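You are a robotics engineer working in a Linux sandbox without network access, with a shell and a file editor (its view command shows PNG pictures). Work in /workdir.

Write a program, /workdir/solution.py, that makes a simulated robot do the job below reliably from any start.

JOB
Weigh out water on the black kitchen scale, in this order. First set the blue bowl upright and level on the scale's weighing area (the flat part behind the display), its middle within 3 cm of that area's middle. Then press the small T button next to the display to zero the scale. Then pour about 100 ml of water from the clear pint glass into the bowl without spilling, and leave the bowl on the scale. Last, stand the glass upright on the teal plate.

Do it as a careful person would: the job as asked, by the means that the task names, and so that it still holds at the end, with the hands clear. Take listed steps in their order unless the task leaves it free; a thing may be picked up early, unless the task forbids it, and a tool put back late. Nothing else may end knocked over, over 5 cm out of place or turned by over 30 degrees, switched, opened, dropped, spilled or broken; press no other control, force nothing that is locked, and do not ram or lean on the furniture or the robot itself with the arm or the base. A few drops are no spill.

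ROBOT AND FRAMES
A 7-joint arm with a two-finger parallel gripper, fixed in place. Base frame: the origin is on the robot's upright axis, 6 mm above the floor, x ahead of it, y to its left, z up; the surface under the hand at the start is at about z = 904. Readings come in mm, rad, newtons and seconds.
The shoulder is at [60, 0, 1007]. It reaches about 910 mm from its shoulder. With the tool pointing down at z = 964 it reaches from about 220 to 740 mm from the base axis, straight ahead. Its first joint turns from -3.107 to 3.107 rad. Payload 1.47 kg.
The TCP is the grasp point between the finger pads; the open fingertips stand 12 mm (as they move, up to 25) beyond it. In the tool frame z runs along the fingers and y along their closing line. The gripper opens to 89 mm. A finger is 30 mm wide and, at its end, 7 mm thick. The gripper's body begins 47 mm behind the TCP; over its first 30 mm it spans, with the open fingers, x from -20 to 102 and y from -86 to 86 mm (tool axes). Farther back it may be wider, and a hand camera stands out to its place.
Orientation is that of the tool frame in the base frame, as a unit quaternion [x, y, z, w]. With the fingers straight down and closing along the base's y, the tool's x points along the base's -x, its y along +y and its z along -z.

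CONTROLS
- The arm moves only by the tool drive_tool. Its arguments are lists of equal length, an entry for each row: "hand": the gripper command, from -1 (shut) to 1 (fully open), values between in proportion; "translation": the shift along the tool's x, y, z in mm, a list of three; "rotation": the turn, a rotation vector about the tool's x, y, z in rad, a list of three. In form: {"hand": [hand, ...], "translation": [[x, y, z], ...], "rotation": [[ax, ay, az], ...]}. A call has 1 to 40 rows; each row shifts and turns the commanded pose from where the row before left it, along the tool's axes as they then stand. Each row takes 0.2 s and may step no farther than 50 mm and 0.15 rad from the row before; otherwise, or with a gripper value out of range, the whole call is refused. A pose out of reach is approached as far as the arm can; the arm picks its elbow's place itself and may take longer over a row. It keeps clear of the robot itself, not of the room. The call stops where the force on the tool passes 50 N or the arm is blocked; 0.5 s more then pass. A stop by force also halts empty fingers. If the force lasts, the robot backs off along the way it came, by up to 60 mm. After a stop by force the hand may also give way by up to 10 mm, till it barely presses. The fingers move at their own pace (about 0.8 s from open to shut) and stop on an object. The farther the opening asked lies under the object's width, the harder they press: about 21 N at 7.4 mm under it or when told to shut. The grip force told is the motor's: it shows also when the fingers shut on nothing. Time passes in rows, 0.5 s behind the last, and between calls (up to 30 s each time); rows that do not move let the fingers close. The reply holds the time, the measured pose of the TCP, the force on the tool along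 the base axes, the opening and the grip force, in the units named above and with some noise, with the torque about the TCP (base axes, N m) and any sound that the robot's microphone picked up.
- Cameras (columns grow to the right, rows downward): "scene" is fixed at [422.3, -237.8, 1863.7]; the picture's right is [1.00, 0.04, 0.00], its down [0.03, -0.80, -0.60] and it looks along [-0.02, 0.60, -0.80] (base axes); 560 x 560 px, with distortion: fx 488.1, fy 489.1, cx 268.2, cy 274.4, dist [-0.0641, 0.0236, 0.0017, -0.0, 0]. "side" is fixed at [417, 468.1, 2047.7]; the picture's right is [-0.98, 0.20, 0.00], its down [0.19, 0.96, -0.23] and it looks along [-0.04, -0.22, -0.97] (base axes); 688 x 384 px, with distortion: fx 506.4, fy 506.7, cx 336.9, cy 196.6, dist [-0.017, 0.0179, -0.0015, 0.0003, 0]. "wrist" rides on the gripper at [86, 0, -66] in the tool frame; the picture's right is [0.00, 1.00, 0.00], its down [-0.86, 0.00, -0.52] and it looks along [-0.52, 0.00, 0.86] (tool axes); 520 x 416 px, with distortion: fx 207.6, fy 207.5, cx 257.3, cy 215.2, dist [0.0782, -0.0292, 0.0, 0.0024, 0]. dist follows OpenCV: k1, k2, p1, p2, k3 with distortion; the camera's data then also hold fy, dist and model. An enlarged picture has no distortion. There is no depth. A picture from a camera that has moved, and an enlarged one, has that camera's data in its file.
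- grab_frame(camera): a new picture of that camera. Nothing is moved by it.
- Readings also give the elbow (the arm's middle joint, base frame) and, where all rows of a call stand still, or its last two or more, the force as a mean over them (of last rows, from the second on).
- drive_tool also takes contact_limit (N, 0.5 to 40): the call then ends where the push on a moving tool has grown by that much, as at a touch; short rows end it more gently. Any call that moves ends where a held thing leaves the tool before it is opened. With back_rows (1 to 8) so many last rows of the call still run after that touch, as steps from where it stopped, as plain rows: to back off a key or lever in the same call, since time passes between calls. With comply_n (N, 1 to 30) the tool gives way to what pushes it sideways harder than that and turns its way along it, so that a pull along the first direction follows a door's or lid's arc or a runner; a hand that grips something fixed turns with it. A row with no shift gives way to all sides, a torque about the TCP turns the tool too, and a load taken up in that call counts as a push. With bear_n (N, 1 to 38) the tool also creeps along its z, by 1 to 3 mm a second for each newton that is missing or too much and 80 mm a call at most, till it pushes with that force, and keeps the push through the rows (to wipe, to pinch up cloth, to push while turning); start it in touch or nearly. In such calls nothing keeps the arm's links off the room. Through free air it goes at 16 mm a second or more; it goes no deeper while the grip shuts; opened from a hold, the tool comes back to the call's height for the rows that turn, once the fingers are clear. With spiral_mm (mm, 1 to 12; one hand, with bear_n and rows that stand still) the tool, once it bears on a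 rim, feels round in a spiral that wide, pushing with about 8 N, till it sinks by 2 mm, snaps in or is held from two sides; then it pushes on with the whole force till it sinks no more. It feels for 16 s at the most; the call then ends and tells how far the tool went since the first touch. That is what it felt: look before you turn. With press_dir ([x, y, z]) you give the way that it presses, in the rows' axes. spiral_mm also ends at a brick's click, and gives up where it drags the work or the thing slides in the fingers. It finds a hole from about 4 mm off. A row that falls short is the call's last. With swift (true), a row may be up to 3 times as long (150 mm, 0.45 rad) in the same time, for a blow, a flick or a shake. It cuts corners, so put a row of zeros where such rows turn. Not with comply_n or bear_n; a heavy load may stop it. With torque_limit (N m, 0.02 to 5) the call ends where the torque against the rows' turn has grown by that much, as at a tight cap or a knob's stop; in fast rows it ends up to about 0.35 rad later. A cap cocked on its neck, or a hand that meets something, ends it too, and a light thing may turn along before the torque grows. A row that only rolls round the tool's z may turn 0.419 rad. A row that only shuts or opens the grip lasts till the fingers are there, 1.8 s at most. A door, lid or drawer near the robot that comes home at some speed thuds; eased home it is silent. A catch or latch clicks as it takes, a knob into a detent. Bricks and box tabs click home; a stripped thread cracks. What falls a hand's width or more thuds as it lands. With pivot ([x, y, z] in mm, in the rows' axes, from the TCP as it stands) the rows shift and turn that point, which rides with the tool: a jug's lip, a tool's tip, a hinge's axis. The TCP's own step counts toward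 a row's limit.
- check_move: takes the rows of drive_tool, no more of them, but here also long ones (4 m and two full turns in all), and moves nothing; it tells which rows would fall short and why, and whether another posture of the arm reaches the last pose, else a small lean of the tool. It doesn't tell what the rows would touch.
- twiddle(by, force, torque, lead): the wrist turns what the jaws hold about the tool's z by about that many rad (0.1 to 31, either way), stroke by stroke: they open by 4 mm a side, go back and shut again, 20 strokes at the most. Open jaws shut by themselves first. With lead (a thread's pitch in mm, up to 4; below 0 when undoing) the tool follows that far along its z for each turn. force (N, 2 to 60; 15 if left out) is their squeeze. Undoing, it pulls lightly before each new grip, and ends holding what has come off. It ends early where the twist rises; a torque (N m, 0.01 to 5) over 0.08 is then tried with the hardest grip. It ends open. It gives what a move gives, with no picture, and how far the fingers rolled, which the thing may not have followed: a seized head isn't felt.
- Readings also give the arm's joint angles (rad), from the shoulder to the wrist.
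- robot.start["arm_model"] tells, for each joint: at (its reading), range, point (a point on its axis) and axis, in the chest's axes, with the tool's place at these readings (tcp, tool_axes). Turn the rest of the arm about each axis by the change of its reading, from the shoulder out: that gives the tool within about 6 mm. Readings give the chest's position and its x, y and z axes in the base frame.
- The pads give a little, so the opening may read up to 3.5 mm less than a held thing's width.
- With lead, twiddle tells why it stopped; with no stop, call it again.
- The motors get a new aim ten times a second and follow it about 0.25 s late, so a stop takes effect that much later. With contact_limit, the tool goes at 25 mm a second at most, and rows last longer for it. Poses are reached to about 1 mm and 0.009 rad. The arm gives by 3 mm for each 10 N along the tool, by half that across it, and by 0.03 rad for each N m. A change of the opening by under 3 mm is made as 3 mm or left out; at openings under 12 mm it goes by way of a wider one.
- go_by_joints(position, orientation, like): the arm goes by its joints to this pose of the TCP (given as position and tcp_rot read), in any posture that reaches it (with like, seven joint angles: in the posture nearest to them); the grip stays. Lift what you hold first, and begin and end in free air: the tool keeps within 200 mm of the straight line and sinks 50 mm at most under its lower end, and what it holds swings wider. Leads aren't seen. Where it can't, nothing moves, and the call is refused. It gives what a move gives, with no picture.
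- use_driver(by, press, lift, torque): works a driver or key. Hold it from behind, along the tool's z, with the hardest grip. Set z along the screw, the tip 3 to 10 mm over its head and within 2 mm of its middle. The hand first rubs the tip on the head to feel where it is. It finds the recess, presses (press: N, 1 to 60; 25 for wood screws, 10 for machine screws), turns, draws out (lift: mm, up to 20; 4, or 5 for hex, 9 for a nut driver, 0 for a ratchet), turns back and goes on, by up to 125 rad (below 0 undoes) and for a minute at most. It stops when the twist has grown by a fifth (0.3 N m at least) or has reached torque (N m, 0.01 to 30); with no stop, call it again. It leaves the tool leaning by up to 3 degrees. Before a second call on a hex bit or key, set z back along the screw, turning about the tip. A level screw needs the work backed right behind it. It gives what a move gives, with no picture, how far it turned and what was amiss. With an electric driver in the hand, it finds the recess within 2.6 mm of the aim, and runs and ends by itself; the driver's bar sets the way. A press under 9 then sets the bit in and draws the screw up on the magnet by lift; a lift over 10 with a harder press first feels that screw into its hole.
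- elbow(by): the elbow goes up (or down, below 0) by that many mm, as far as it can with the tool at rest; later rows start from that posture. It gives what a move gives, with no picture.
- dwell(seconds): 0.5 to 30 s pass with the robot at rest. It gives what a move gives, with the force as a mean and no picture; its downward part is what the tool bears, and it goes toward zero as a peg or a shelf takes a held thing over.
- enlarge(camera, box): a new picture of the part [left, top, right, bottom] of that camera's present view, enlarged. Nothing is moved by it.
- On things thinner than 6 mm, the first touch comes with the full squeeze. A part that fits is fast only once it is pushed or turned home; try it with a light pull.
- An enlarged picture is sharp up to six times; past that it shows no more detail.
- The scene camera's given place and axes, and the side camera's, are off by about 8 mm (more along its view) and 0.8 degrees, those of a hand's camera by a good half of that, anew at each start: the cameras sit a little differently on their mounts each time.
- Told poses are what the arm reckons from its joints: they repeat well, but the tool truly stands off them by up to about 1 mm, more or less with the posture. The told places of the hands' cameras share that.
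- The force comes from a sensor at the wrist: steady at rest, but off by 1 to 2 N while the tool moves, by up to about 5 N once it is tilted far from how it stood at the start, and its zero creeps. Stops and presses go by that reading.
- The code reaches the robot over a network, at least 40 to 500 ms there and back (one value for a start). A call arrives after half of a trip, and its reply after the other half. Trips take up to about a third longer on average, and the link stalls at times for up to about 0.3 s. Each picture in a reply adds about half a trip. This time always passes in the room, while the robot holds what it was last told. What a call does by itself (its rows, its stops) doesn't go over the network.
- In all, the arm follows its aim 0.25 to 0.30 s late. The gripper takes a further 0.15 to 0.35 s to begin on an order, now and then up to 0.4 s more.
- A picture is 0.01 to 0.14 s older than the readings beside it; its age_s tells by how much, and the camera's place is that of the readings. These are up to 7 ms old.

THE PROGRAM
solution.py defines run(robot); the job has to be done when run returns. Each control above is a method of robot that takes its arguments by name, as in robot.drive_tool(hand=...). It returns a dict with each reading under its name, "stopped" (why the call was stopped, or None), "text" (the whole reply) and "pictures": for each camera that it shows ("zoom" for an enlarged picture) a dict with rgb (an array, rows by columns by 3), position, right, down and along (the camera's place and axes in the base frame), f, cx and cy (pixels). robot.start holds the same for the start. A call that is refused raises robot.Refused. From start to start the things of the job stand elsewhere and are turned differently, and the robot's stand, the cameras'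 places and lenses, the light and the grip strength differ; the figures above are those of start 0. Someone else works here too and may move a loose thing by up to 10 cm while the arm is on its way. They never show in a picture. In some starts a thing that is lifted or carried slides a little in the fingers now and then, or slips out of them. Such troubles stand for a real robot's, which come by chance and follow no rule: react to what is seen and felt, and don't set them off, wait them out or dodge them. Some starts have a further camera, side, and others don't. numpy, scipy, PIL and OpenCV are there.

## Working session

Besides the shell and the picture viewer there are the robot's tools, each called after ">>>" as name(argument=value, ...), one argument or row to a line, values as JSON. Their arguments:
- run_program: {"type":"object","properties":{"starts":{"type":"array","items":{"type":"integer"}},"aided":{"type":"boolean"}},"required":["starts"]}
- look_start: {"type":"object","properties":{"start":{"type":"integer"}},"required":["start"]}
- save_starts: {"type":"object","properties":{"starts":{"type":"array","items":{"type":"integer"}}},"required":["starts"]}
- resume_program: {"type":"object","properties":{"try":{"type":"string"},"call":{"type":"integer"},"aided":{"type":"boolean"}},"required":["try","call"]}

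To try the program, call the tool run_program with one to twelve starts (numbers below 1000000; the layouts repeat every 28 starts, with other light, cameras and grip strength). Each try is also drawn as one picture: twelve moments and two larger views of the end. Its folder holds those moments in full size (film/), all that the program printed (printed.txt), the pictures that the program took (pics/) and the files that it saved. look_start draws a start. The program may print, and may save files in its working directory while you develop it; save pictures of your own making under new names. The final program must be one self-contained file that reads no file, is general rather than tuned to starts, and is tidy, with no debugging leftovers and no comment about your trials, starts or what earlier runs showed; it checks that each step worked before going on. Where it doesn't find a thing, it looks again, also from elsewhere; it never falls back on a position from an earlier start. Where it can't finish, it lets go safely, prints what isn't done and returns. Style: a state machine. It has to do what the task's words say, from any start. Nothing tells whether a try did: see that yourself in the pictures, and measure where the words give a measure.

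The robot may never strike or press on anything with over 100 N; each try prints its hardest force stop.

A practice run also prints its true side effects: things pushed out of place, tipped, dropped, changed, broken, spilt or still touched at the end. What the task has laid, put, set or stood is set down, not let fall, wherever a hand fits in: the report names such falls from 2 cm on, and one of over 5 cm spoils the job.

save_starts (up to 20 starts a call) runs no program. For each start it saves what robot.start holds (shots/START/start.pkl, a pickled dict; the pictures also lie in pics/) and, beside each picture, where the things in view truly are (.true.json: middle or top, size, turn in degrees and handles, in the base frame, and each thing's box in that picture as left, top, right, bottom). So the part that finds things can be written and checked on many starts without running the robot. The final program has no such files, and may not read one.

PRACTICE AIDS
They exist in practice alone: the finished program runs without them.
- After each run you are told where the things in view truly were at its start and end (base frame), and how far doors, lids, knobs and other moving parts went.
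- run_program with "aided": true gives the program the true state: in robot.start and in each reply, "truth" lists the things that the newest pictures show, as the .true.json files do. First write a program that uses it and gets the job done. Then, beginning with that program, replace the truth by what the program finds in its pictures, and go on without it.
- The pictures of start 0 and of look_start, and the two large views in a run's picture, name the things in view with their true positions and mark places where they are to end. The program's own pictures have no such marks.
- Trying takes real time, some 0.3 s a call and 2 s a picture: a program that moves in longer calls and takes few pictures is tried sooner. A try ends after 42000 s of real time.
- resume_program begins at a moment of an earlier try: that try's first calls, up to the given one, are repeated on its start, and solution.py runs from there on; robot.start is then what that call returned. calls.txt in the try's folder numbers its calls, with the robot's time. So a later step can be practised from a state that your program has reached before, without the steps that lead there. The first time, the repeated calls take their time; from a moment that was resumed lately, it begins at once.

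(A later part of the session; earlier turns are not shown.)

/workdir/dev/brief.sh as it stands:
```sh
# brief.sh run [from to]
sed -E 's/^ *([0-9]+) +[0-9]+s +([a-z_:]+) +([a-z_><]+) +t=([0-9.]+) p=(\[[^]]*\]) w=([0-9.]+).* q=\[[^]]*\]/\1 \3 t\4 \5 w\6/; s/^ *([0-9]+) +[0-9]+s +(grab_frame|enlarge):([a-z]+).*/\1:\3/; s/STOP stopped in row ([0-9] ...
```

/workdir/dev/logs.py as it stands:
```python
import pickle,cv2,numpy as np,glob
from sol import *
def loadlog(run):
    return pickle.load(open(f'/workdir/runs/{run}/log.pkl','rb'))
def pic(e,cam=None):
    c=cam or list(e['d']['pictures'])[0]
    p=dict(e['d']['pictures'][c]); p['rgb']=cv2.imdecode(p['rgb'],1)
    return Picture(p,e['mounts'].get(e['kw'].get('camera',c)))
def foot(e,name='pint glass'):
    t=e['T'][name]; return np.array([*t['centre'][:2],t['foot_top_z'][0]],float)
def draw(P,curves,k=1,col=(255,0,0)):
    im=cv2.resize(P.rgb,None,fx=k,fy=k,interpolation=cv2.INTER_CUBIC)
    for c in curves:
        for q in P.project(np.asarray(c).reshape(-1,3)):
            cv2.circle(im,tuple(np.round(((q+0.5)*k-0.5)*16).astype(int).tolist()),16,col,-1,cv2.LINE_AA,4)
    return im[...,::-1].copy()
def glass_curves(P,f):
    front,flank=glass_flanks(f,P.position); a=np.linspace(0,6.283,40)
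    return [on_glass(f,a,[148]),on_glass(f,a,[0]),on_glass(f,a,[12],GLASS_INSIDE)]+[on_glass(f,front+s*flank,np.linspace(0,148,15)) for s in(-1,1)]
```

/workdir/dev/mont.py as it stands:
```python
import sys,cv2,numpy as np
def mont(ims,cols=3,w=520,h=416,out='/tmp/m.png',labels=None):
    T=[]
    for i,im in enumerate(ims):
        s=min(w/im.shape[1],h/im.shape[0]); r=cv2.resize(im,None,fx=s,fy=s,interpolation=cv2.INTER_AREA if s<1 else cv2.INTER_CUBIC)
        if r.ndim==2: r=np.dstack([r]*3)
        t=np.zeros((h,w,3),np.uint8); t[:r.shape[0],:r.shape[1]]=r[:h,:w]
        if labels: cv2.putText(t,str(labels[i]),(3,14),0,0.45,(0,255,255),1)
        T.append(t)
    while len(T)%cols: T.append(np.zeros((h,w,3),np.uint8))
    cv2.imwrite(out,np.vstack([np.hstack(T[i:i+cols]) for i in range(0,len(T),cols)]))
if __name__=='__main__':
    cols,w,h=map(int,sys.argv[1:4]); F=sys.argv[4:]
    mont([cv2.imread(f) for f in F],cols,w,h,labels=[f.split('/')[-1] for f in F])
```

View /tmp/m.png

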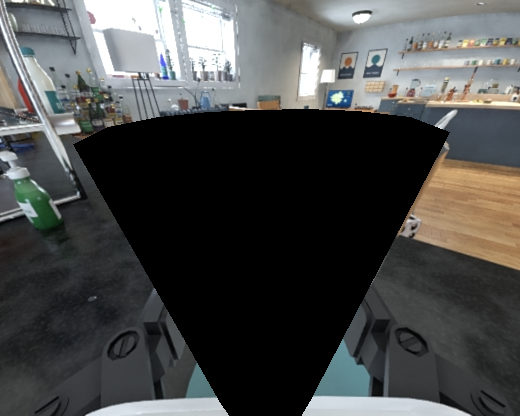

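>>> run_program(
  starts=[29,30,31,32,33,34,35,36,37,38,39,14],
  aided=true,
)

```text
start 29: the program ran to its end; ended at 603 s after 427 calls; force stops 0; side effects: none; picture: runs/014_start29/film.png
truly, at the start (base frame, mm): prep bowl middle [91.0, 657.0, 941.0], turned -148.0 degrees; kitchen scale pan top [290.0, 561.0, 923.0], turned -49.0 degrees; kitchen scale tare button middle [248.0, 451.0, 924.0], slid to -0.0 (shut 0.0, open 2.0); pint glass middle [480.0, 196.0, 979.0], turned -109.0 degrees; side plate middle [504.0, 640.0, 915.0], turned 35.0 degrees; kitchen scale middle [277.0, 549.0, 914.0], turned -49.0 degrees
truly, at the end (base frame, mm): prep bowl middle [91.0, 657.0, 941.0], turned -148.0 degrees; kitchen scale pan top [290.0, 561.0, 923.0], turned -49.0 degrees; kitchen scale tare button middle [248.0, 451.0, 924.0], slid to -0.0 (shut 0.0, open 2.0); pint glass middle [480.0, 196.0, 979.0], turned -109.0 degrees; side plate middle [504.0, 640.0, 915.0], turned 35.0 degrees; kitchen scale middle [277.0, 549.0, 914.0], turned -49.0 degrees
truly, parts that move: kitchen scale tare button slides from 0 (shut) to 2 (open) mm: -0 at the start, -0 to -0 on the way, -0 at the end
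variant NO_SIDE=1
Trouble: the scale is not to be seen upright anywhere.
Trouble: the scale is not to be seen upright anywhere.
Trouble: the scale is not to be seen upright anywhere.
Trouble: the scale is not to be seen upright anywhere.
Trouble: the scale is not to be seen upright anywhere.
Trouble: the scale is not to be seen upright anywhere.
Trouble: the scale is not to be seen upright anywhere.
Trouble: the scale is not to be seen upright anywhere.
Not done: set the bowl on the scale.
Not done: zero the scale.
Not done: pour about 100 ml into the bowl.
Not done: stand the glass on the plate.
real 1078 s

start 30: the program ran to its end; ended at 823 s after 573 calls; force stops 0; side effects: none; picture: runs/014_start30/film.png
truly, at the start (base frame, mm): prep bowl middle [761.0, -399.0, 949.0], turned -5.0 degrees; kitchen scale pan top [546.0, -449.0, 931.0], turned 175.0 degrees; kitchen scale tare button middle [499.0, -341.0, 932.0], slid to -0.0 (shut 0.0, open 2.0); pint glass middle [368.0, -479.0, 987.0], turned -67.0 degrees; side plate middle [478.0, -752.0, 923.0], turned -109.0 degrees
truly, at the end (base frame, mm): prep bowl middle [549.0, -451.0, 967.0], turned -26.0 degrees; kitchen scale pan top [546.0, -449.0, 931.0], turned 175.0 degrees; kitchen scale tare button middle [500.0, -341.0, 932.0], slid to -0.0 (shut 0.0, open 2.0); pint glass middle [479.0, -751.0, 993.0], turned -83.0 degrees; side plate middle [478.0, -752.0, 923.0], turned -109.0 degrees; kitchen scale middle [547.0, -432.0, 922.0], turned 175.0 degrees
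truly, parts that move: kitchen scale tare button slides from 0 (shut) to 2 (open) mm: -0 at the start, -0 to 0.9 on the way, -0 at the end
variant DROP_BOWL=110
Trouble: the hand fell short of its aim.
water 215.1
The scale shows 104 g.
Trouble: the glass does not stand in the middle of the plate.
The scale shows 104 g.
Trouble: there is no clear way for the hand.
The scale shows 104 g.
Trouble: there is no clear way for the hand.
The scale shows 104 g.
Trouble: there is no clear way for the hand.
The scale shows 104 g.
Trouble: there is no clear way for the hand.
The scale shows 104 g.
Trouble: there is no clear way for the hand.
The scale shows 104 g.
Trouble: there is no clear way for the hand.
Not done: stand the glass on the plate.
real 2329 s

start 31: the program ran to its end; ended at 182 s after 141 calls; force stops 0; side effects: none; picture: runs/014_start31/film.png
truly, at the start (base frame, mm): prep bowl middle [87.0, 662.0, 945.0], turned 59.0 degrees; kitchen scale pan top [265.0, 531.0, 927.0], turned -49.0 degrees; kitchen scale tare button middle [222.0, 421.0, 928.0], slid to -0.0 (shut 0.0, open 2.0); pint glass middle [418.0, 384.0, 983.0], turned -164.0 degrees; side plate middle [647.0, 548.0, 919.0], turned 150.0 degrees; kitchen scale middle [251.0, 519.0, 918.0], turned -49.0 degrees
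truly, at the end (base frame, mm): prep bowl middle [261.0, 533.0, 963.0], turned 44.0 degrees; kitchen scale pan top [265.0, 531.0, 927.0], turned -49.0 degrees; kitchen scale tare button middle [222.0, 421.0, 928.0], slid to -0.0 (shut 0.0, open 2.0); pint glass middle [646.0, 549.0, 989.0], turned -177.0 degrees; side plate middle [647.0, 548.0, 919.0], turned 150.0 degrees; kitchen scale middle [251.0, 519.0, 918.0], turned -49.0 degrees
truly, parts that move: kitchen scale tare button slides from 0 (shut) to 2 (open) mm: -0 at the start, -0 to 1.1 on the way, -0 at the end; soap dispenser pump slides from 0 (shut) to 13 (open) mm: -0 at the start, -0 to -0 on the way, -0 at the end
variant A=1
water 212.9
The scale shows 101 g.
The scale shows 101 g.
real 1115 s

start 32: the program ran to its end; ended at 168 s after 134 calls; force stops 0; side effects: none; picture: runs/014_start32/film.png
truly, at the start (base frame, mm): prep bowl middle [536.0, -426.0, 945.0], turned 99.0 degrees; kitchen scale pan top [349.0, -513.0, 927.0], turned -174.0 degrees; kitchen scale tare button middle [284.0, -415.0, 928.0], slid to -0.0 (shut 0.0, open 2.0); pint glass middle [39.0, -522.0, 983.0], turned -88.0 degrees; side plate middle [125.0, -844.0, 919.0], turned 158.0 degrees; kitchen scale middle [347.0, -495.0, 918.0], turned -174.0 degrees
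truly, at the end (base frame, mm): prep bowl middle [349.0, -514.0, 963.0], turned 79.0 degrees; kitchen scale pan top [349.0, -513.0, 927.0], turned -174.0 degrees; kitchen scale tare button middle [284.0, -415.0, 928.0], slid to -0.0 (shut 0.0, open 2.0); pint glass middle [125.0, -841.0, 989.0], turned -88.0 degrees; side plate middle [125.0, -844.0, 919.0], turned 158.0 degrees; kitchen scale middle [347.0, -495.0, 918.0], turned -174.0 degrees
truly, parts that move: kitchen scale tare button slides from 0 (shut) to 2 (open) mm: -0 at the start, -0 to 1.5 on the way, -0 at the end; soap dispenser pump slides from 0 (shut) to 13 (open) mm: -0 at the start, -0 to -0 on the way, -0 at the end
variant LIP_SHORT=22;NO_SIDE=1
water 212.9
The scale shows 98 g.
The scale shows 98 g.
real 934 s

start 33: the program ran to its end; ended at 305 s after 162 calls; force stops 0; side effects: none; picture: runs/014_start33/film.png
truly, at the start (base frame, mm): prep bowl middle [804.0, -14.0, 953.0], turned -139.0 degrees; kitchen scale pan top [664.0, -211.0, 936.0], turned -135.0 degrees; kitchen scale tare button middle [552.0, -178.0, 937.0], slid to -0.0 (shut 0.0, open 2.0); pint glass middle [444.0, -513.0, 992.0], turned 134.0 degrees; side plate middle [647.0, -627.0, 928.0], turned -160.0 degrees; kitchen scale middle [651.0, -199.0, 927.0], turned -135.0 degrees
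truly, at the end (base frame, mm): prep bowl middle [667.0, -209.0, 971.0], turned -150.0 degrees; kitchen scale pan top [664.0, -211.0, 936.0], turned -135.0 degrees; kitchen scale tare button middle [552.0, -178.0, 937.0], slid to -0.0 (shut 0.0, open 2.0); pint glass middle [647.0, -626.0, 998.0], turned 131.0 degrees; side plate middle [647.0, -627.0, 928.0], turned -160.0 degrees; kitchen scale middle [652.0, -199.0, 927.0], turned -135.0 degrees
truly, parts that move: kitchen scale tare button slides from 0 (shut) to 2 (open) mm: -0 at the start, -0 to 1 on the way, -0 at the end; soap dispenser pump slides from 0 (shut) to 13 (open) mm: -0 at the start, -0 to -0 on the way, -0 at the end
variant LIP_SHORT=22;DROP_BOWL=100
Trouble: the hand fell short of its aim.
water 216.2
The scale shows 94 g.
The scale shows 94 g.
real 1183 s

start 34: the program ran to its end; ended at 423 s after 364 calls; force stops 0; side effects: none; picture: runs/014_start34/film.png
truly, at the start (base frame, mm): prep bowl middle [544.0, 359.0, 945.0], turned -66.0 degrees; kitchen scale pan top [658.0, 120.0, 928.0], turned -92.0 degrees; kitchen scale tare button middle [552.0, 69.0, 929.0], slid to -0.0 (shut 0.0, open 2.0); pint glass middle [510.0, -33.0, 984.0], turned 25.0 degrees; side plate middle [890.0, -152.0, 919.0], turned 52.0 degrees
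truly, at the end (base frame, mm): prep bowl middle [659.0, 119.0, 963.0], turned -98.0 degrees; kitchen scale pan top [658.0, 120.0, 928.0], turned -92.0 degrees; kitchen scale tare button middle [552.0, 69.0, 929.0], slid to -0.0 (shut 0.0, open 2.0); pint glass middle [886.0, -152.0, 990.0], turned 4.0 degrees; side plate middle [890.0, -152.0, 919.0], turned 52.0 degrees; kitchen scale middle [640.0, 121.0, 919.0], turned -92.0 degrees
truly, parts that move: kitchen scale tare button slides from 0 (shut) to 2 (open) mm: -0 at the start, -0 to 1.2 on the way, -0 at the end; soap dispenser pump slides from 0 (shut) to 13 (open) mm: -0 at the start, -0 to -0 on the way, -0 at the end
variant LIP_SHORT=22
Trouble: the bowl has been moved.
water 216.2
The scale shows 101 g.
Trouble: the glass does not stand in the middle of the plate.
The scale shows 101 g.
Trouble: the glass is no longer before the hand.
The scale shows 101 g.
Trouble: the glass is no longer before the hand.
The scale shows 101 g.
Trouble: the glass is no longer before the hand.
The scale shows 101 g.
Trouble: the glass is no longer before the hand.
The scale shows 101 g.
Trouble: the glass is no longer before the hand.
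The scale shows 101 g.
Trouble: the glass is no longer before the hand.
Not done: stand the glass on the plate.
real 1617 s

start 35: the program ran to its end; ended at 253 s after 141 calls; force stops 0; side effects: none; picture: runs/014_start35/film.png
truly, at the start (base frame, mm): prep bowl middle [570.0, -454.0, 951.0], turned -162.0 degrees; kitchen scale pan top [359.0, -486.0, 933.0], turned 178.0 degrees; kitchen scale tare button middle [307.0, -381.0, 935.0], slid to -0.0 (shut 0.0, open 2.0); pint glass middle [161.0, -440.0, 990.0], turned 12.0 degrees; side plate middle [50.0, -775.0, 925.0], turned -115.0 degrees; kitchen scale middle [360.0, -468.0, 924.0], turned 178.0 degrees
truly, at the end (base frame, mm): prep bowl middle [353.0, -489.0, 969.0], turned 177.0 degrees; kitchen scale pan top [359.0, -486.0, 933.0], turned 178.0 degrees; kitchen scale tare button middle [307.0, -381.0, 935.0], slid to -0.0 (shut 0.0, open 2.0); pint glass middle [52.0, -773.0, 996.0], turned -12.0 degrees; side plate middle [50.0, -775.0, 925.0], turned -115.0 degrees; kitchen scale middle [360.0, -468.0, 924.0], turned 178.0 degrees
truly, parts that move: kitchen scale tare button slides from 0 (shut) to 2 (open) mm: -0 at the start, -0 to 1.6 on the way, -0 at the end; soap dispenser pump slides from 0 (shut) to 13 (open) mm: -0 at the start, -0 to -0 on the way, -0 at the end
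variant LIP_SHORT=18;POUR_HOLD=0.8;POUR_LAG=4.7*DEG;NO_SIDE=1
Trouble: the bowl has been moved.
water 213.6
The scale shows 105 g.
The scale shows 105 g.
real 1133 s

start 36: the program ran to its end; ended at 222 s after 166 calls; force stops 0; side effects: none; picture: runs/014_start36/film.png
truly, at the start (base frame, mm): prep bowl middle [213.0, 548.0, 946.0], turned -129.0 degrees; kitchen scale pan top [404.0, 387.0, 928.0], turned -49.0 degrees; kitchen scale tare button middle [361.0, 277.0, 930.0], slid to -0.0 (shut 0.0, open 2.0); pint glass middle [555.0, 79.0, 985.0], turned 61.0 degrees; side plate middle [724.0, 347.0, 920.0], turned 144.0 degrees; kitchen scale middle [390.0, 375.0, 919.0], turned -49.0 degrees
truly, at the end (base frame, mm): prep bowl middle [409.0, 382.0, 964.0], turned -146.0 degrees; kitchen scale pan top [405.0, 385.0, 928.0], turned -49.0 degrees; kitchen scale tare button middle [363.0, 276.0, 930.0], slid to -0.0 (shut 0.0, open 2.0); pint glass middle [724.0, 351.0, 991.0], turned 68.0 degrees; side plate middle [724.0, 347.0, 920.0], turned 144.0 degrees; kitchen scale middle [391.0, 374.0, 919.0], turned -49.0 degrees
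truly, parts that move: kitchen scale tare button slides from 0 (shut) to 2 (open) mm: -0 at the start, -0 to 1.1 on the way, -0 at the end; soap dispenser pump slides from 0 (shut) to 13 (open) mm: -0 at the start, -0 to -0 on the way, -0 at the end
variant LIP_SHORT=18;POUR_HOLD=0.8;POUR_LAG=4.7*DEG;DROP_BOWL=125
Trouble: stopped in row 20: the held thing left the tool; the commanded pose is now the measured one.
water 213.6
The scale shows 102 g.
The scale shows 102 g.
real 1163 s

start 37: the program ran to its end; ended at 849 s after 535 calls; force stops 0; side effects: none; picture: runs/014_start37/film.png
truly, at the start (base frame, mm): prep bowl middle [246.0, 585.0, 938.0], turned -88.0 degrees; kitchen scale pan top [427.0, 447.0, 920.0], turned -48.0 degrees; kitchen scale tare button middle [386.0, 337.0, 921.0], slid to -0.0 (shut 0.0, open 2.0); pint glass middle [741.0, 135.0, 976.0], turned -143.0 degrees; side plate middle [693.0, 379.0, 912.0], turned 101.0 degrees; kitchen scale middle [413.0, 435.0, 911.0], turned -48.0 degrees
truly, at the end (base frame, mm): prep bowl middle [427.0, 447.0, 956.0], turned -110.0 degrees; kitchen scale pan top [427.0, 447.0, 920.0], turned -48.0 degrees; kitchen scale tare button middle [386.0, 337.0, 921.0], slid to -0.0 (shut 0.0, open 2.0); pint glass middle [691.0, 378.0, 982.0], turned -134.0 degrees; side plate middle [693.0, 379.0, 912.0], turned 101.0 degrees; kitchen scale middle [413.0, 435.0, 911.0], turned -48.0 degrees
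truly, parts that move: kitchen scale tare button slides from 0 (shut) to 2 (open) mm: -0 at the start, -0 to 0.8 on the way, -0 at the end
variant LIP_SHORT=18;POUR_HOLD=0.8;POUR_LAG=4.7*DEG
water 214.7
The scale shows 100 g.
Trouble: the glass is not to be seen upright anywhere.
Trouble: the glass is not to be seen upright anywhere.
Trouble: the glass is not to be seen upright anywhere.
Trouble: the glass is not to be seen upright anywhere.
Trouble: the glass is not to be seen upright anywhere.
Trouble: the glass is not to be seen upright anywhere.
Trouble: the glass is not to be seen upright anywhere.
real 2334 s

start 38: the program ran to its end; ended at 173 s after 122 calls; force stops 0; side effects: none; picture: runs/014_start38/film.png
truly, at the start (base frame, mm): prep bowl middle [625.0, -491.0, 955.0], turned 153.0 degrees; kitchen scale pan top [399.0, -565.0, 937.0], turned -178.0 degrees; kitchen scale tare button middle [341.0, -463.0, 938.0], slid to -0.0 (shut 0.0, open 2.0); pint glass middle [56.0, -659.0, 994.0], turned -29.0 degrees; side plate middle [329.0, -814.0, 929.0], turned -29.0 degrees; kitchen scale middle [398.0, -547.0, 928.0], turned -178.0 degrees
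truly, at the end (base frame, mm): prep bowl middle [403.0, -566.0, 973.0], turned 138.0 degrees; kitchen scale pan top [399.0, -566.0, 937.0], turned -178.0 degrees; kitchen scale tare button middle [341.0, -463.0, 938.0], slid to -0.0 (shut 0.0, open 2.0); pint glass middle [328.0, -813.0, 1000.0], turned -20.0 degrees; side plate middle [329.0, -814.0, 929.0], turned -29.0 degrees; kitchen scale middle [399.0, -548.0, 928.0], turned -178.0 degrees
truly, parts that move: kitchen scale tare button slides from 0 (shut) to 2 (open) mm: -0 at the start, -0 to 1.5 on the way, -0 at the end
variant LIP_SHORT=18;POUR_HOLD=0.8;POUR_LAG=5*DEG;POUR_RATE=12*DEG;NO_SIDE=1
water 214.4
The scale shows 102 g.
The scale shows 102 g.
real 903 s

start 39: the program ran to its end; ended at 194 s after 150 calls; force stops 0; side effects: none; picture: runs/014_start39/film.png
truly, at the start (base frame, mm): prep bowl middle [149.0, 693.0, 952.0], turned -30.0 degrees; kitchen scale pan top [337.0, 550.0, 934.0], turned -50.0 degrees; kitchen scale tare button middle [293.0, 441.0, 935.0], slid to -0.0 (shut 0.0, open 2.0); pint glass middle [420.0, 284.0, 991.0], turned -33.0 degrees; side plate middle [668.0, 345.0, 926.0], turned -30.0 degrees
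truly, at the end (base frame, mm): prep bowl middle [341.0, 551.0, 970.0], turned -61.0 degrees; kitchen scale pan top [337.0, 550.0, 934.0], turned -50.0 degrees; kitchen scale tare button middle [293.0, 441.0, 935.0], slid to -0.0 (shut 0.0, open 2.0); pint glass middle [667.0, 344.0, 997.0], turned -47.0 degrees; side plate middle [668.0, 345.0, 926.0], turned -30.0 degrees; kitchen scale middle [323.0, 539.0, 925.0], turned -50.0 degrees
truly, parts that move: kitchen scale tare button slides from 0 (shut) to 2 (open) mm: -0 at the start, -0 to 1.5 on the way, -0 at the end; soap dispenser pump slides from 0 (shut) to 13 (open) mm: -0 at the start, -0 to -0 on the way, -0 at the end
variant LIP_SHORT=18;POUR_HOLD=0.8;POUR_LAG=5*DEG;POUR_RATE=12*DEG;DROP_BOWL=60
Trouble: the hand fell short of its aim.
water 215.1
The scale shows 97 g.
The scale shows 97 g.
real 1005 s

start 14: the program ran to its end; ended at 903 s after 543 calls; force stops 0; side effects: none; picture: runs/014_start14/film.png
truly, at the start (base frame, mm): prep bowl middle [322.0, 417.0, 943.0], turned -38.0 degrees; kitchen scale pan top [518.0, 345.0, 925.0], turned -43.0 degrees; kitchen scale tare button middle [488.0, 231.0, 926.0], slid to -0.0 (shut 0.0, open 2.0); pint glass middle [651.0, 91.0, 981.0], turned 1.0 degrees; side plate middle [683.0, 560.0, 917.0], turned 105.0 degrees; kitchen scale middle [506.0, 331.0, 916.0], turned -43.0 degrees
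truly, at the end (base frame, mm): prep bowl middle [516.0, 350.0, 961.0], turned -54.0 degrees; kitchen scale pan top [518.0, 345.0, 925.0], turned -43.0 degrees; kitchen scale tare button middle [488.0, 231.0, 926.0], slid to -0.0 (shut 0.0, open 2.0); pint glass middle [650.0, 90.0, 981.0], turned -2.0 degrees; side plate middle [683.0, 560.0, 917.0], turned 105.0 degrees; kitchen scale middle [506.0, 332.0, 916.0], turned -43.0 degrees
truly, parts that move: kitchen scale tare button slides from 0 (shut) to 2 (open) mm: -0 at the start, -0 to 1.4 on the way, -0 at the end; soap dispenser pump slides from 0 (shut) to 13 (open) mm: -0 at the start, -0 to -0 on the way, -0 at the end
variant LIP_SHORT=18;POUR_HOLD=0.8;POUR_LAG=5*DEG;POUR_RATE=12*DEG
water 215.5
The scale shows 103 g.
Trouble: the glass is no longer before the hand.
The scale shows 103 g.
Trouble: the glass is no longer before the hand.
The scale shows 103 g.
Trouble: the glass is not to be seen upright anywhere.
Trouble: the glass is not to be seen upright anywhere.
Trouble: the glass is not to be seen upright anywhere.
Trouble: the glass is not to be seen upright anywhere.
Trouble: the glass is not to be seen upright anywhere.
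Trouble: the glass is not to be seen upright anywhere.
Not done: stand the glass on the plate.
real 2320 s
```

```bash
cd /workdir/dev; sh brief.sh 014_start29 0 12; sh brief.sh 014_start37 106 125; sh brief.sh 014_start34 135 185;  sh brief.sh 014_start14 100 130; sh brief.sh 014_start30 135 160; python3 mont.py 4 470 470 ../runs/014*/drops.png; ls ../runs/014*/drops.png
```

```text
 0 0s start: t=0.0 p=[-15, 386, 1186] w=88.8/0.2 F=[0.0, 0.0, 0.0] q=[1.8, -0.2, 0.0, 1.6, 0.0, 1.7, -1.4] 1:scene 2:wrist  # .spot scale True [ 29.6 -26.7 3. ]  # .rough scale True [ 29.6 -26.7 3. ]
3 calibrate>locate>look_closely>face>travel_over t2.5 [272, 438, 1158] w88.8 4:wrist  # .spot scale False False
5 calibrate>locate>look_closely>face>travel_over t4.9 [317, 450, 1158] w88.8 6:wrist  # .spot scale False False
7 calibrate>locate>look_closely>face>travel_over t8.4 [230, 463, 1158] w88.8 8:wrist  # .spot scale False False
9 calibrate>locate>face>travel_over t11.2 [440, 0, 1254] w88.8 10:scene 11:wrist  # .spot scale True [ 29.6 -26.7 3. ]  # .rough scale True [ 29.6 -26.7 3. ]
12 calibrate>locate>look_closely>face>travel_over t15.0 [272, 438, 1159] w88.8
 106:wrist  # .grip True 0.4
107 place_glass>set_down t163.8 [692, 379, 980] w74.0 TOUCH [glass [691, 379, 982] tilt 0]
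108 place_glass>set_down>let_go t165.6 [692, 379, 979] w88.8
109 place_glass>set_down>let_go>back_off t168.9 [660, 285, 978] w88.8 110:wrist  # .spot glass True [0.9 0.2 0.6]
111 check_glass>locate>look_closely>face>travel_over>rise t171.6 [659, 284, 1154] w88.8
112 check_glass>locate>look_closely>face>travel_over t174.3 [588, 271, 1163] w88.8 113:wrist  # .spot plate True [-0.9 -0.5 0.6]
114 check_bowl>locate>look_closely>face>travel_over t176.4 [574, 257, 1152] w88.8 115:wrist  # .spot glass False False
116 check_bowl>locate>look_closely>face>travel_over t179.6 [695, 209, 1152] w88.8 117:wrist  # .spot glass False False
118 check_bowl>locate>look_closely>face>travel_over t184.2 [522, 376, 1152] w88.8 119:wrist  # .spot glass False False 120:scene 121:side 122:wrist  # .rough glass True [-11. -12. -5.4]
123 check_bowl>locate>look_closely>face>travel_over t190.1 [561, 245, 1153] w88.8 124:wrist  # .spot glass False False
125 check_bowl>locate>look_closely>face>travel_over t192.9 [682, 197, 1152] w88.8
 135:scene 136:side 137:wrist  # .rough glass True [-8. -4. -5.6]
138 check_glass>locate>look_closely>face>travel_over t179.0 [709, -168, 1160] w88.8 139:wrist  # .spot glass False False
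140 check_glass>locate>look_closely>face>travel_over t180.6 [718, -211, 1160] w88.8 141:wrist  # .spot glass False False
142 check_glass>locate>look_closely>face>travel_over t184.1 [750, -45, 1161] w88.8 143:wrist  # .spot glass False False
144 check_glass>locate>face>travel_over t186.5 [440, 0, 1256] w88.8 145:scene 146:side 147:wrist  # .rough glass True [-8. -4. -5.6]
148 check_glass>locate>look_closely>face>travel_over t191.2 [709, -167, 1160] w88.8 149:wrist  # .spot glass False False
150 check_glass>locate>look_closely>face>travel_over t192.8 [718, -211, 1161] w88.8 151:wrist  # .spot glass False False
152 check_glass>locate>look_closely>face>travel_over t196.9 [749, -45, 1161] w88.8 153:wrist  # .spot glass False False
154 check_glass>locate>face>travel_over t199.6 [419, -216, 1257] w88.8 155:scene 156:side 157:wrist  # .rough glass True [-8. -4. -5.6]
158 check_glass>locate>look_closely>face>travel_over t205.2 [709, -169, 1160] w88.8 159:wrist  # .spot glass False False
160 check_glass>locate>look_closely>face>travel_over t206.7 [717, -211, 1161] w88.8 161:wrist  # .spot glass False False
162 check_glass>locate>look_closely>face>travel_over t210.1 [749, -45, 1161] w88.8 163:wrist  # .spot glass False False
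164 check_glass>locate>face>travel_over t212.2 [228, -383, 1257] w88.8 165:scene 166:side 167:wrist  # .rough glass True [-8. -4. -5.6]
168 check_glass>locate>look_closely>face>travel_over t217.1 [709, -168, 1161] w88.8 169:wrist  # .spot glass False False
170 check_glass>locate>look_closely>face>travel_over t218.7 [717, -212, 1160] w88.8 171:wrist  # .spot glass False False
172 check_glass>locate>look_closely>face>travel_over t222.0 [749, -45, 1160] w88.8 173:wrist  # .spot glass False False
174 check_glass>locate>face>travel_over t224.6 [351, 244, 1257] w88.8 175:scene 176:side 177:wrist  # .rough glass True [-8. -4. -5.6]
178 check_glass>locate>look_closely>face>travel_over t229.8 [709, -168, 1160] w88.8 179:wrist  # .spot glass False False
180 check_glass>locate>look_closely>face>travel_over t231.4 [718, -211, 1160] w88.8 181:wrist  # .spot glass False False
182 check_glass>locate>look_closely>face>travel_over t235.6 [750, -46, 1161] w88.8 183:wrist  # .spot glass False False
184 check_glass>locate>face>travel_over t238.0 [157, 367, 1257] w88.8 185:scene

100 place_glass>put_back>carry t172.0 [619, 84, 1101] w74.5
101 place_glass>put_back>carry t174.0 [651, 92, 1103] w74.5 [glass [651, 91, 1107] tilt 0] 102:wrist  # .grip True 1.1
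103 place_glass>put_back>carry t176.9 [651, 90, 1018] w74.5 [glass [651, 89, 1021] tilt 1] 104:wrist  # .grip True 1.1
105 place_glass>put_back>set_down t182.6 [651, 91, 978] w73.8 TOUCH [glass [651, 90, 981] tilt 0]
106 place_glass>put_back>set_down>let_go t184.6 [651, 91, 978] w88.9
107 place_glass>put_back>set_down>let_go>back_off t187.3 [599, 6, 978] w88.9
108 pick_glass>locate>look_closely>face>travel_over>rise t189.8 [598, 6, 1158] w88.9
109 pick_glass>locate>look_closely>face>travel_over t192.5 [600, 434, 1167] w88.9 110:wrist  # .spot plate True [-0.7 -0.7 0.5]
111 pick_glass>locate>look_closely>face>travel_over t196.0 [496, 22, 1157] w88.9 112:wrist  # .spot glass False False
113 pick_glass>locate>look_closely>face>travel_over t198.6 [519, -15, 1158] w88.9 114:wrist  # .spot glass False False
115 pick_glass>locate>look_closely>face>travel_over t203.3 [493, 152, 1158] w88.9 116:wrist  # .spot glass True [-1.5 2. 0.5]
117 pick_glass>travel_over t208.3 [591, -3, 1156] w88.9
118 pick_glass t210.7 [591, -4, 1158] w88.9 119:wrist  # .spot glass False False
120 pick_glass t213.2 [590, -3, 1145] w88.9 121:wrist  # .spot glass False False
122 pick_glass t215.9 [591, -3, 1090] w88.9 123:wrist  # .spot glass False False
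124 pick_glass t218.6 [591, -3, 1031] w88.9 125:wrist  # .spot glass True [1.5 1.5 0.5]
126 pick_glass>close_in t221.9 [606, 16, 1022] w88.9 127:wrist  # .spot glass True [0.5 0. 0.5]
128 pick_glass>close_in t225.0 [617, 35, 1012] w88.9 129:wrist  # .spot glass False False  # Trouble: the glass is no longer before the hand.
130 recover>back_off t227.9 [592, -4, 1031] w88.9

135 place_glass>carry t233.1 [477, -753, 1027] w74.1 [glass [479, -752, 1031] tilt 1] 136:side  # .spot plate True [1.3 1.7 0.6] 137:wrist  # .grip True 4.1
138 place_glass>set_down t238.5 [478, -752, 989] w74.1 TOUCH [glass [479, -751, 993] tilt 0]
139 place_glass>set_down>let_go t240.2 [477, -752, 989] w88.3
140 place_glass>set_down>let_go>back_off t242.7 [383, -716, 990] w88.3 141:wrist  # .spot glass False False
142 check_glass>locate>look_closely>face>travel_over>rise t245.2 [383, -716, 1163] w88.3
143 check_glass>locate>look_closely>face>travel_over t247.4 [358, -630, 1163] w88.3 144:wrist  # .spot glass False False
145 check_glass>locate>look_closely>face>travel_over t249.1 [331, -664, 1164] w88.3 146:wrist  # .spot glass False False
147 check_glass>locate>look_closely>face>travel_over t252.6 [480, -582, 1164] w88.3 148:wrist  # .spot glass False False 149:scene 150:side 151:wrist  # .rough glass True [441. 199. -5.4]
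152 check_glass>locate>look_closely>face>travel_over t257.9 [663, -470, 1173] w88.3 153:wrist  # .spot glass False False
154 check_glass>locate>look_closely>face>travel_over t260.3 [692, -406, 1173] w88.3 155:wrist  # .spot glass True [458.5 229.5 -5.4]
156 check_glass>locate>look_closely>face>travel_over t262.5 [372, -644, 1174] w88.3 157:wrist  # .spot plate True [-1.7 0.4 0.6]  # Trouble: the glass does not stand in the middle of the plate.
158 check_bowl>locate>look_closely>face>travel_over t265.4 [677, -449, 1173] w88.3 159:wrist  # .spot glass False False
160 check_bowl>locate>look_closely>face>travel_over t267.8 [704, -384, 1173] w88.3
../runs/014_start14/drops.png
../runs/014_start29/drops.png
../runs/014_start30/drops.png
../runs/014_start31/drops.png
../runs/014_start32/drops.png
../runs/014_start33/drops.png
../runs/014_start34/drops.png
../runs/014_start35/drops.png
../runs/014_start36/drops.png
../runs/014_start37/drops.png
../runs/014_start38/drops.png
../runs/014_start39/drops.png
```

View /tmp/m.png

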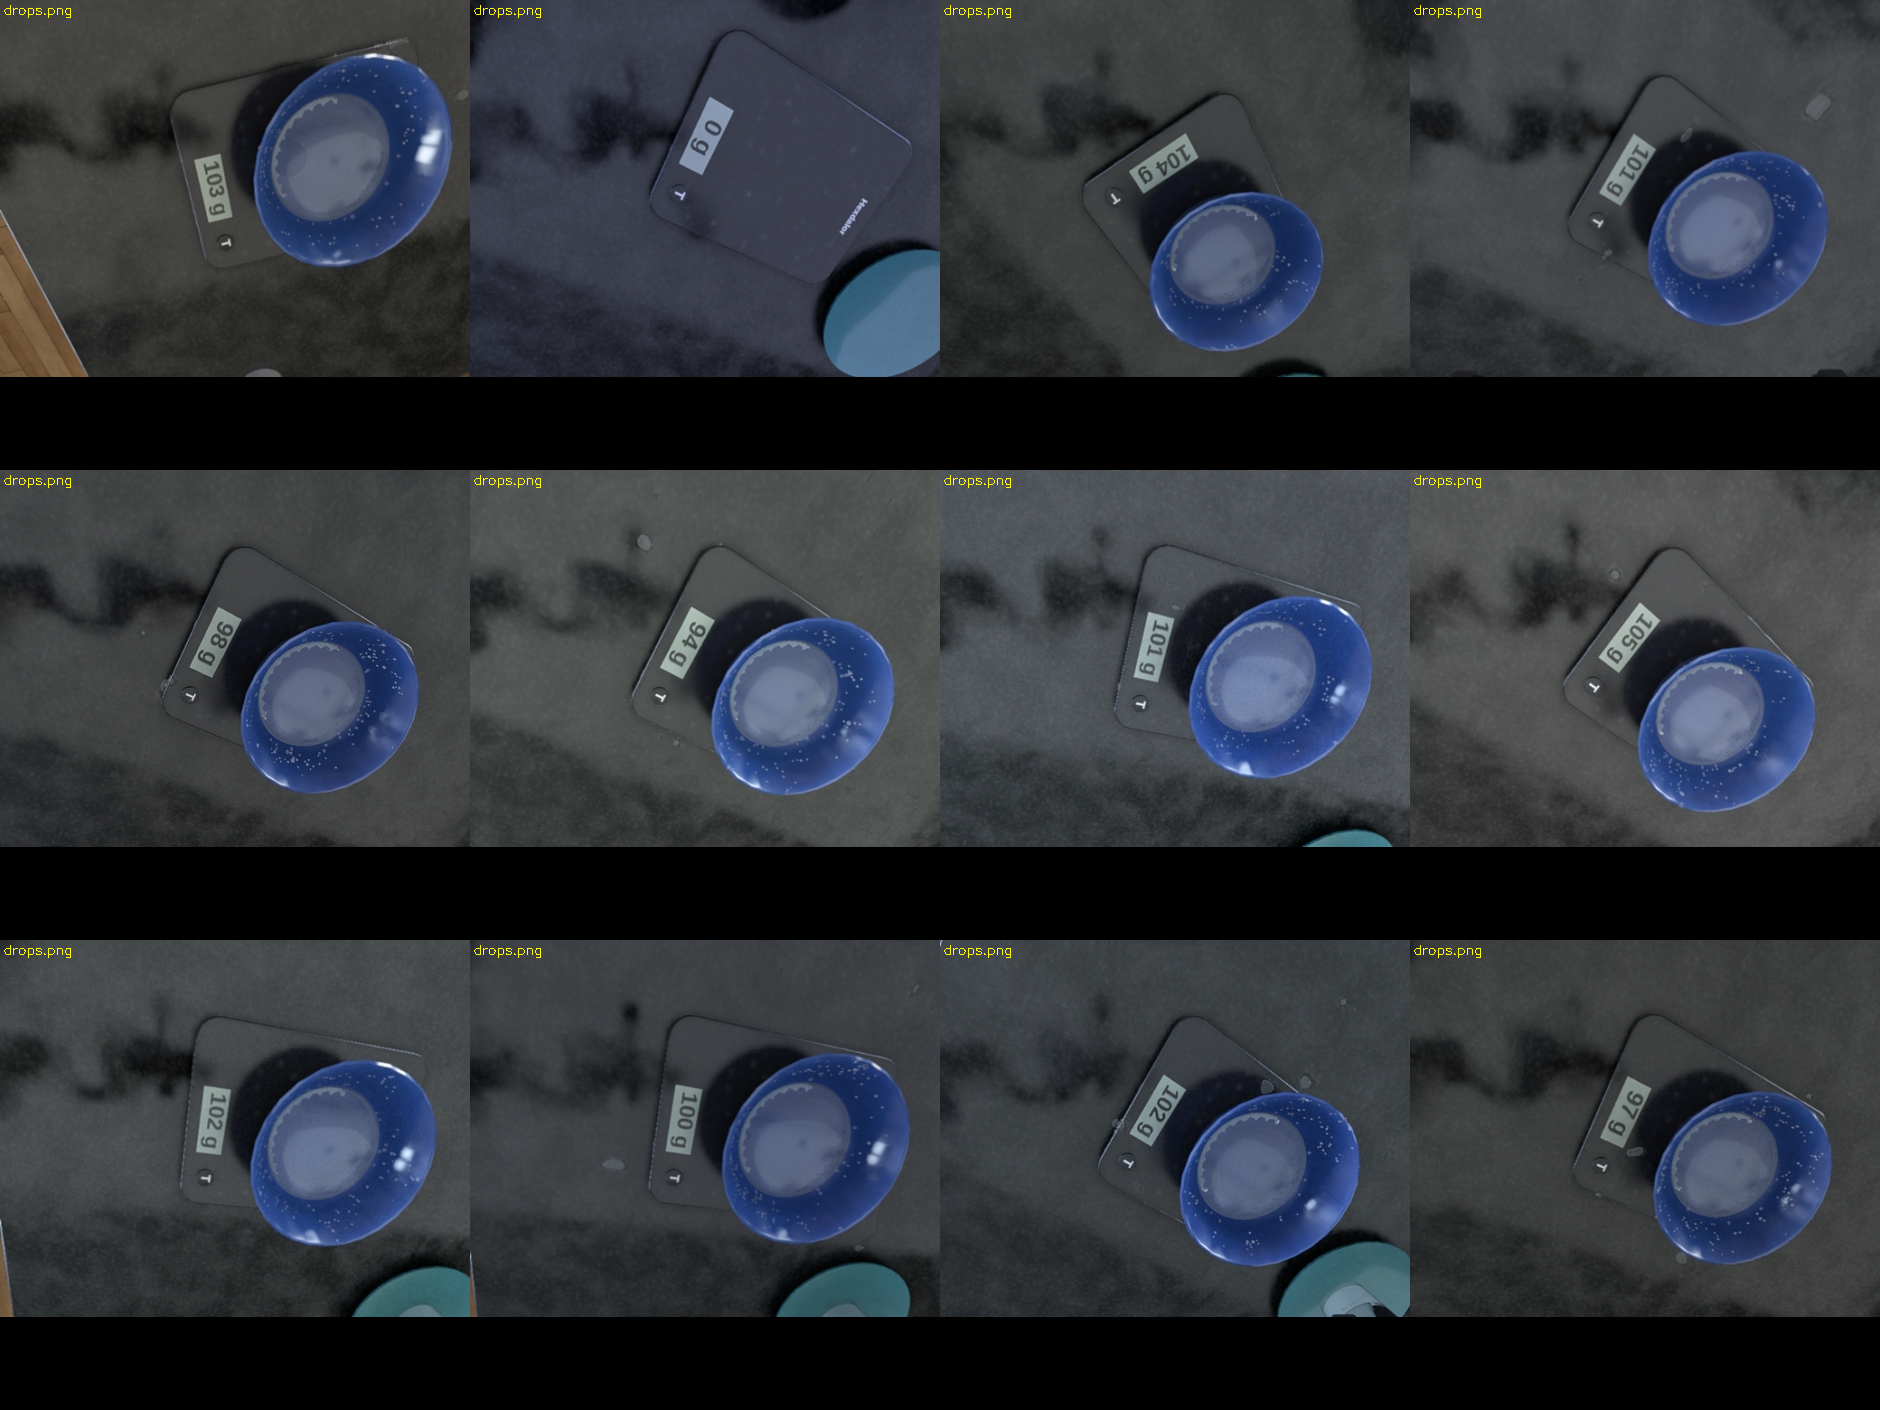

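```bash
cd /workdir/dev && cat > /tmp/a.py <<'E'
import sys; sys.path.insert(0,'/workdir/dev')
from logs import *; from mont import mont
ims=[];lab=[]
def add(run,I,cam=None):
    L=loadlog(run)
    for i in I:
        P=pic(L[i],cam); ims.append(P.rgb[...,::-1]); lab.append(f'{run} {i}')
add('014_start29',[0,4,11],'wrist'); add('013_start28',[0],'wrist')
add('014_start37',[115,117]); add('014_start34',[125,139]); add('014_start14',[112,123,129]); add('014_start30',[141,144,155]); add('014_start34',[129]);add('014_start14',[63])
mont(ims,4,490,392,labels=lab)
E
sh brief.sh 014_start34 118 134;  sh brief.sh 014_start14 60 68; python3 /tmp/a.py
```

```text
118 place_glass>carry t153.5 [889, -150, 1064] w74.0 [glass [887, -152, 1067] tilt 1] 119:side  # .spot plate True [-2.8 6.4 0.4] 120:wrist  # .grip True 3.1
121 place_glass>carry t155.3 [888, -151, 1023] w74.0 [glass [886, -153, 1025] tilt 1] 122:side  # .spot plate True [-3.4 7.3 0.4] 123:wrist  # .grip True 2.6
124 place_glass>set_down t160.3 [888, -150, 987] w74.0 TOUCH [glass [886, -152, 990] tilt 0]
125 place_glass>set_down>let_go t161.9 [888, -150, 987] w88.8
126 place_glass>set_down>let_go>back_off t164.4 [800, -199, 987] w88.8 127:wrist  # .spot glass False False
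128 check_glass>locate>look_closely>face>travel_over>rise t166.7 [799, -200, 1160] w88.8
129 check_glass>locate>look_closely>face>travel_over t168.8 [719, -164, 1160] w88.8 130:wrist  # .spot glass False False
131 check_glass>locate>look_closely>face>travel_over t170.4 [729, -208, 1161] w88.8 132:wrist  # .spot glass False False
133 check_glass>locate>look_closely>face>travel_over t173.7 [759, -41, 1160] w88.8 134:wrist  # .spot glass False False
 60:wrist 61:wrist  # .reading 0
62 pick_glass>locate>look_closely>face>travel_over t103.6 [600, 428, 1168] w0.0 63:wrist  # .spot plate True [-1.3 -1. 0.5]
64 pick_glass>locate>look_closely>face>travel_over t107.8 [493, 22, 1158] w0.0 65:wrist  # .spot glass True [-2.5 0.5 0.5]
66 pick_glass>travel_over t110.9 [592, -3, 1158] w0.0
67 pick_glass t113.5 [592, -2, 1158] w88.9 68:wrist  # .spot glass True [-1.5 2. 0.5]Traceback (most recent call last):
  File "/tmp/a.py", line 9, in <module>
    add('014_start37',[115,117]); add('014_start34',[125,139]); add('014_start14',[112,123,129]); add('014_start30',[141,144,155]); add('014_start34',[129]);add('014_start14',[63])
                                  ~~~^^^^^^^^^^^^^^^^^^^^^^^^^
  File "/tmp/a.py", line 7, in add
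    P=pic(L[i],cam); ims.append(P.rgb[...,::-1]); lab.append(f'{run} {i}')
  File "/workdir/dev/logs.py", line 6, in pic
    c=cam or list(e['d']['pictures'])[0]
             ~~~~~~~~~~~~~~~~~~~~~~~~^^^
IndexError: list index out of range
```

```bash
cd /workdir/dev && sed -i "s/\[125,139\]/[127,139]/; s/start34',\[129\]/start34',[134]/; s/\[63\]/[65]/" /tmp/a.py && python3 /tmp/a.py
```

```text
(no output)
```

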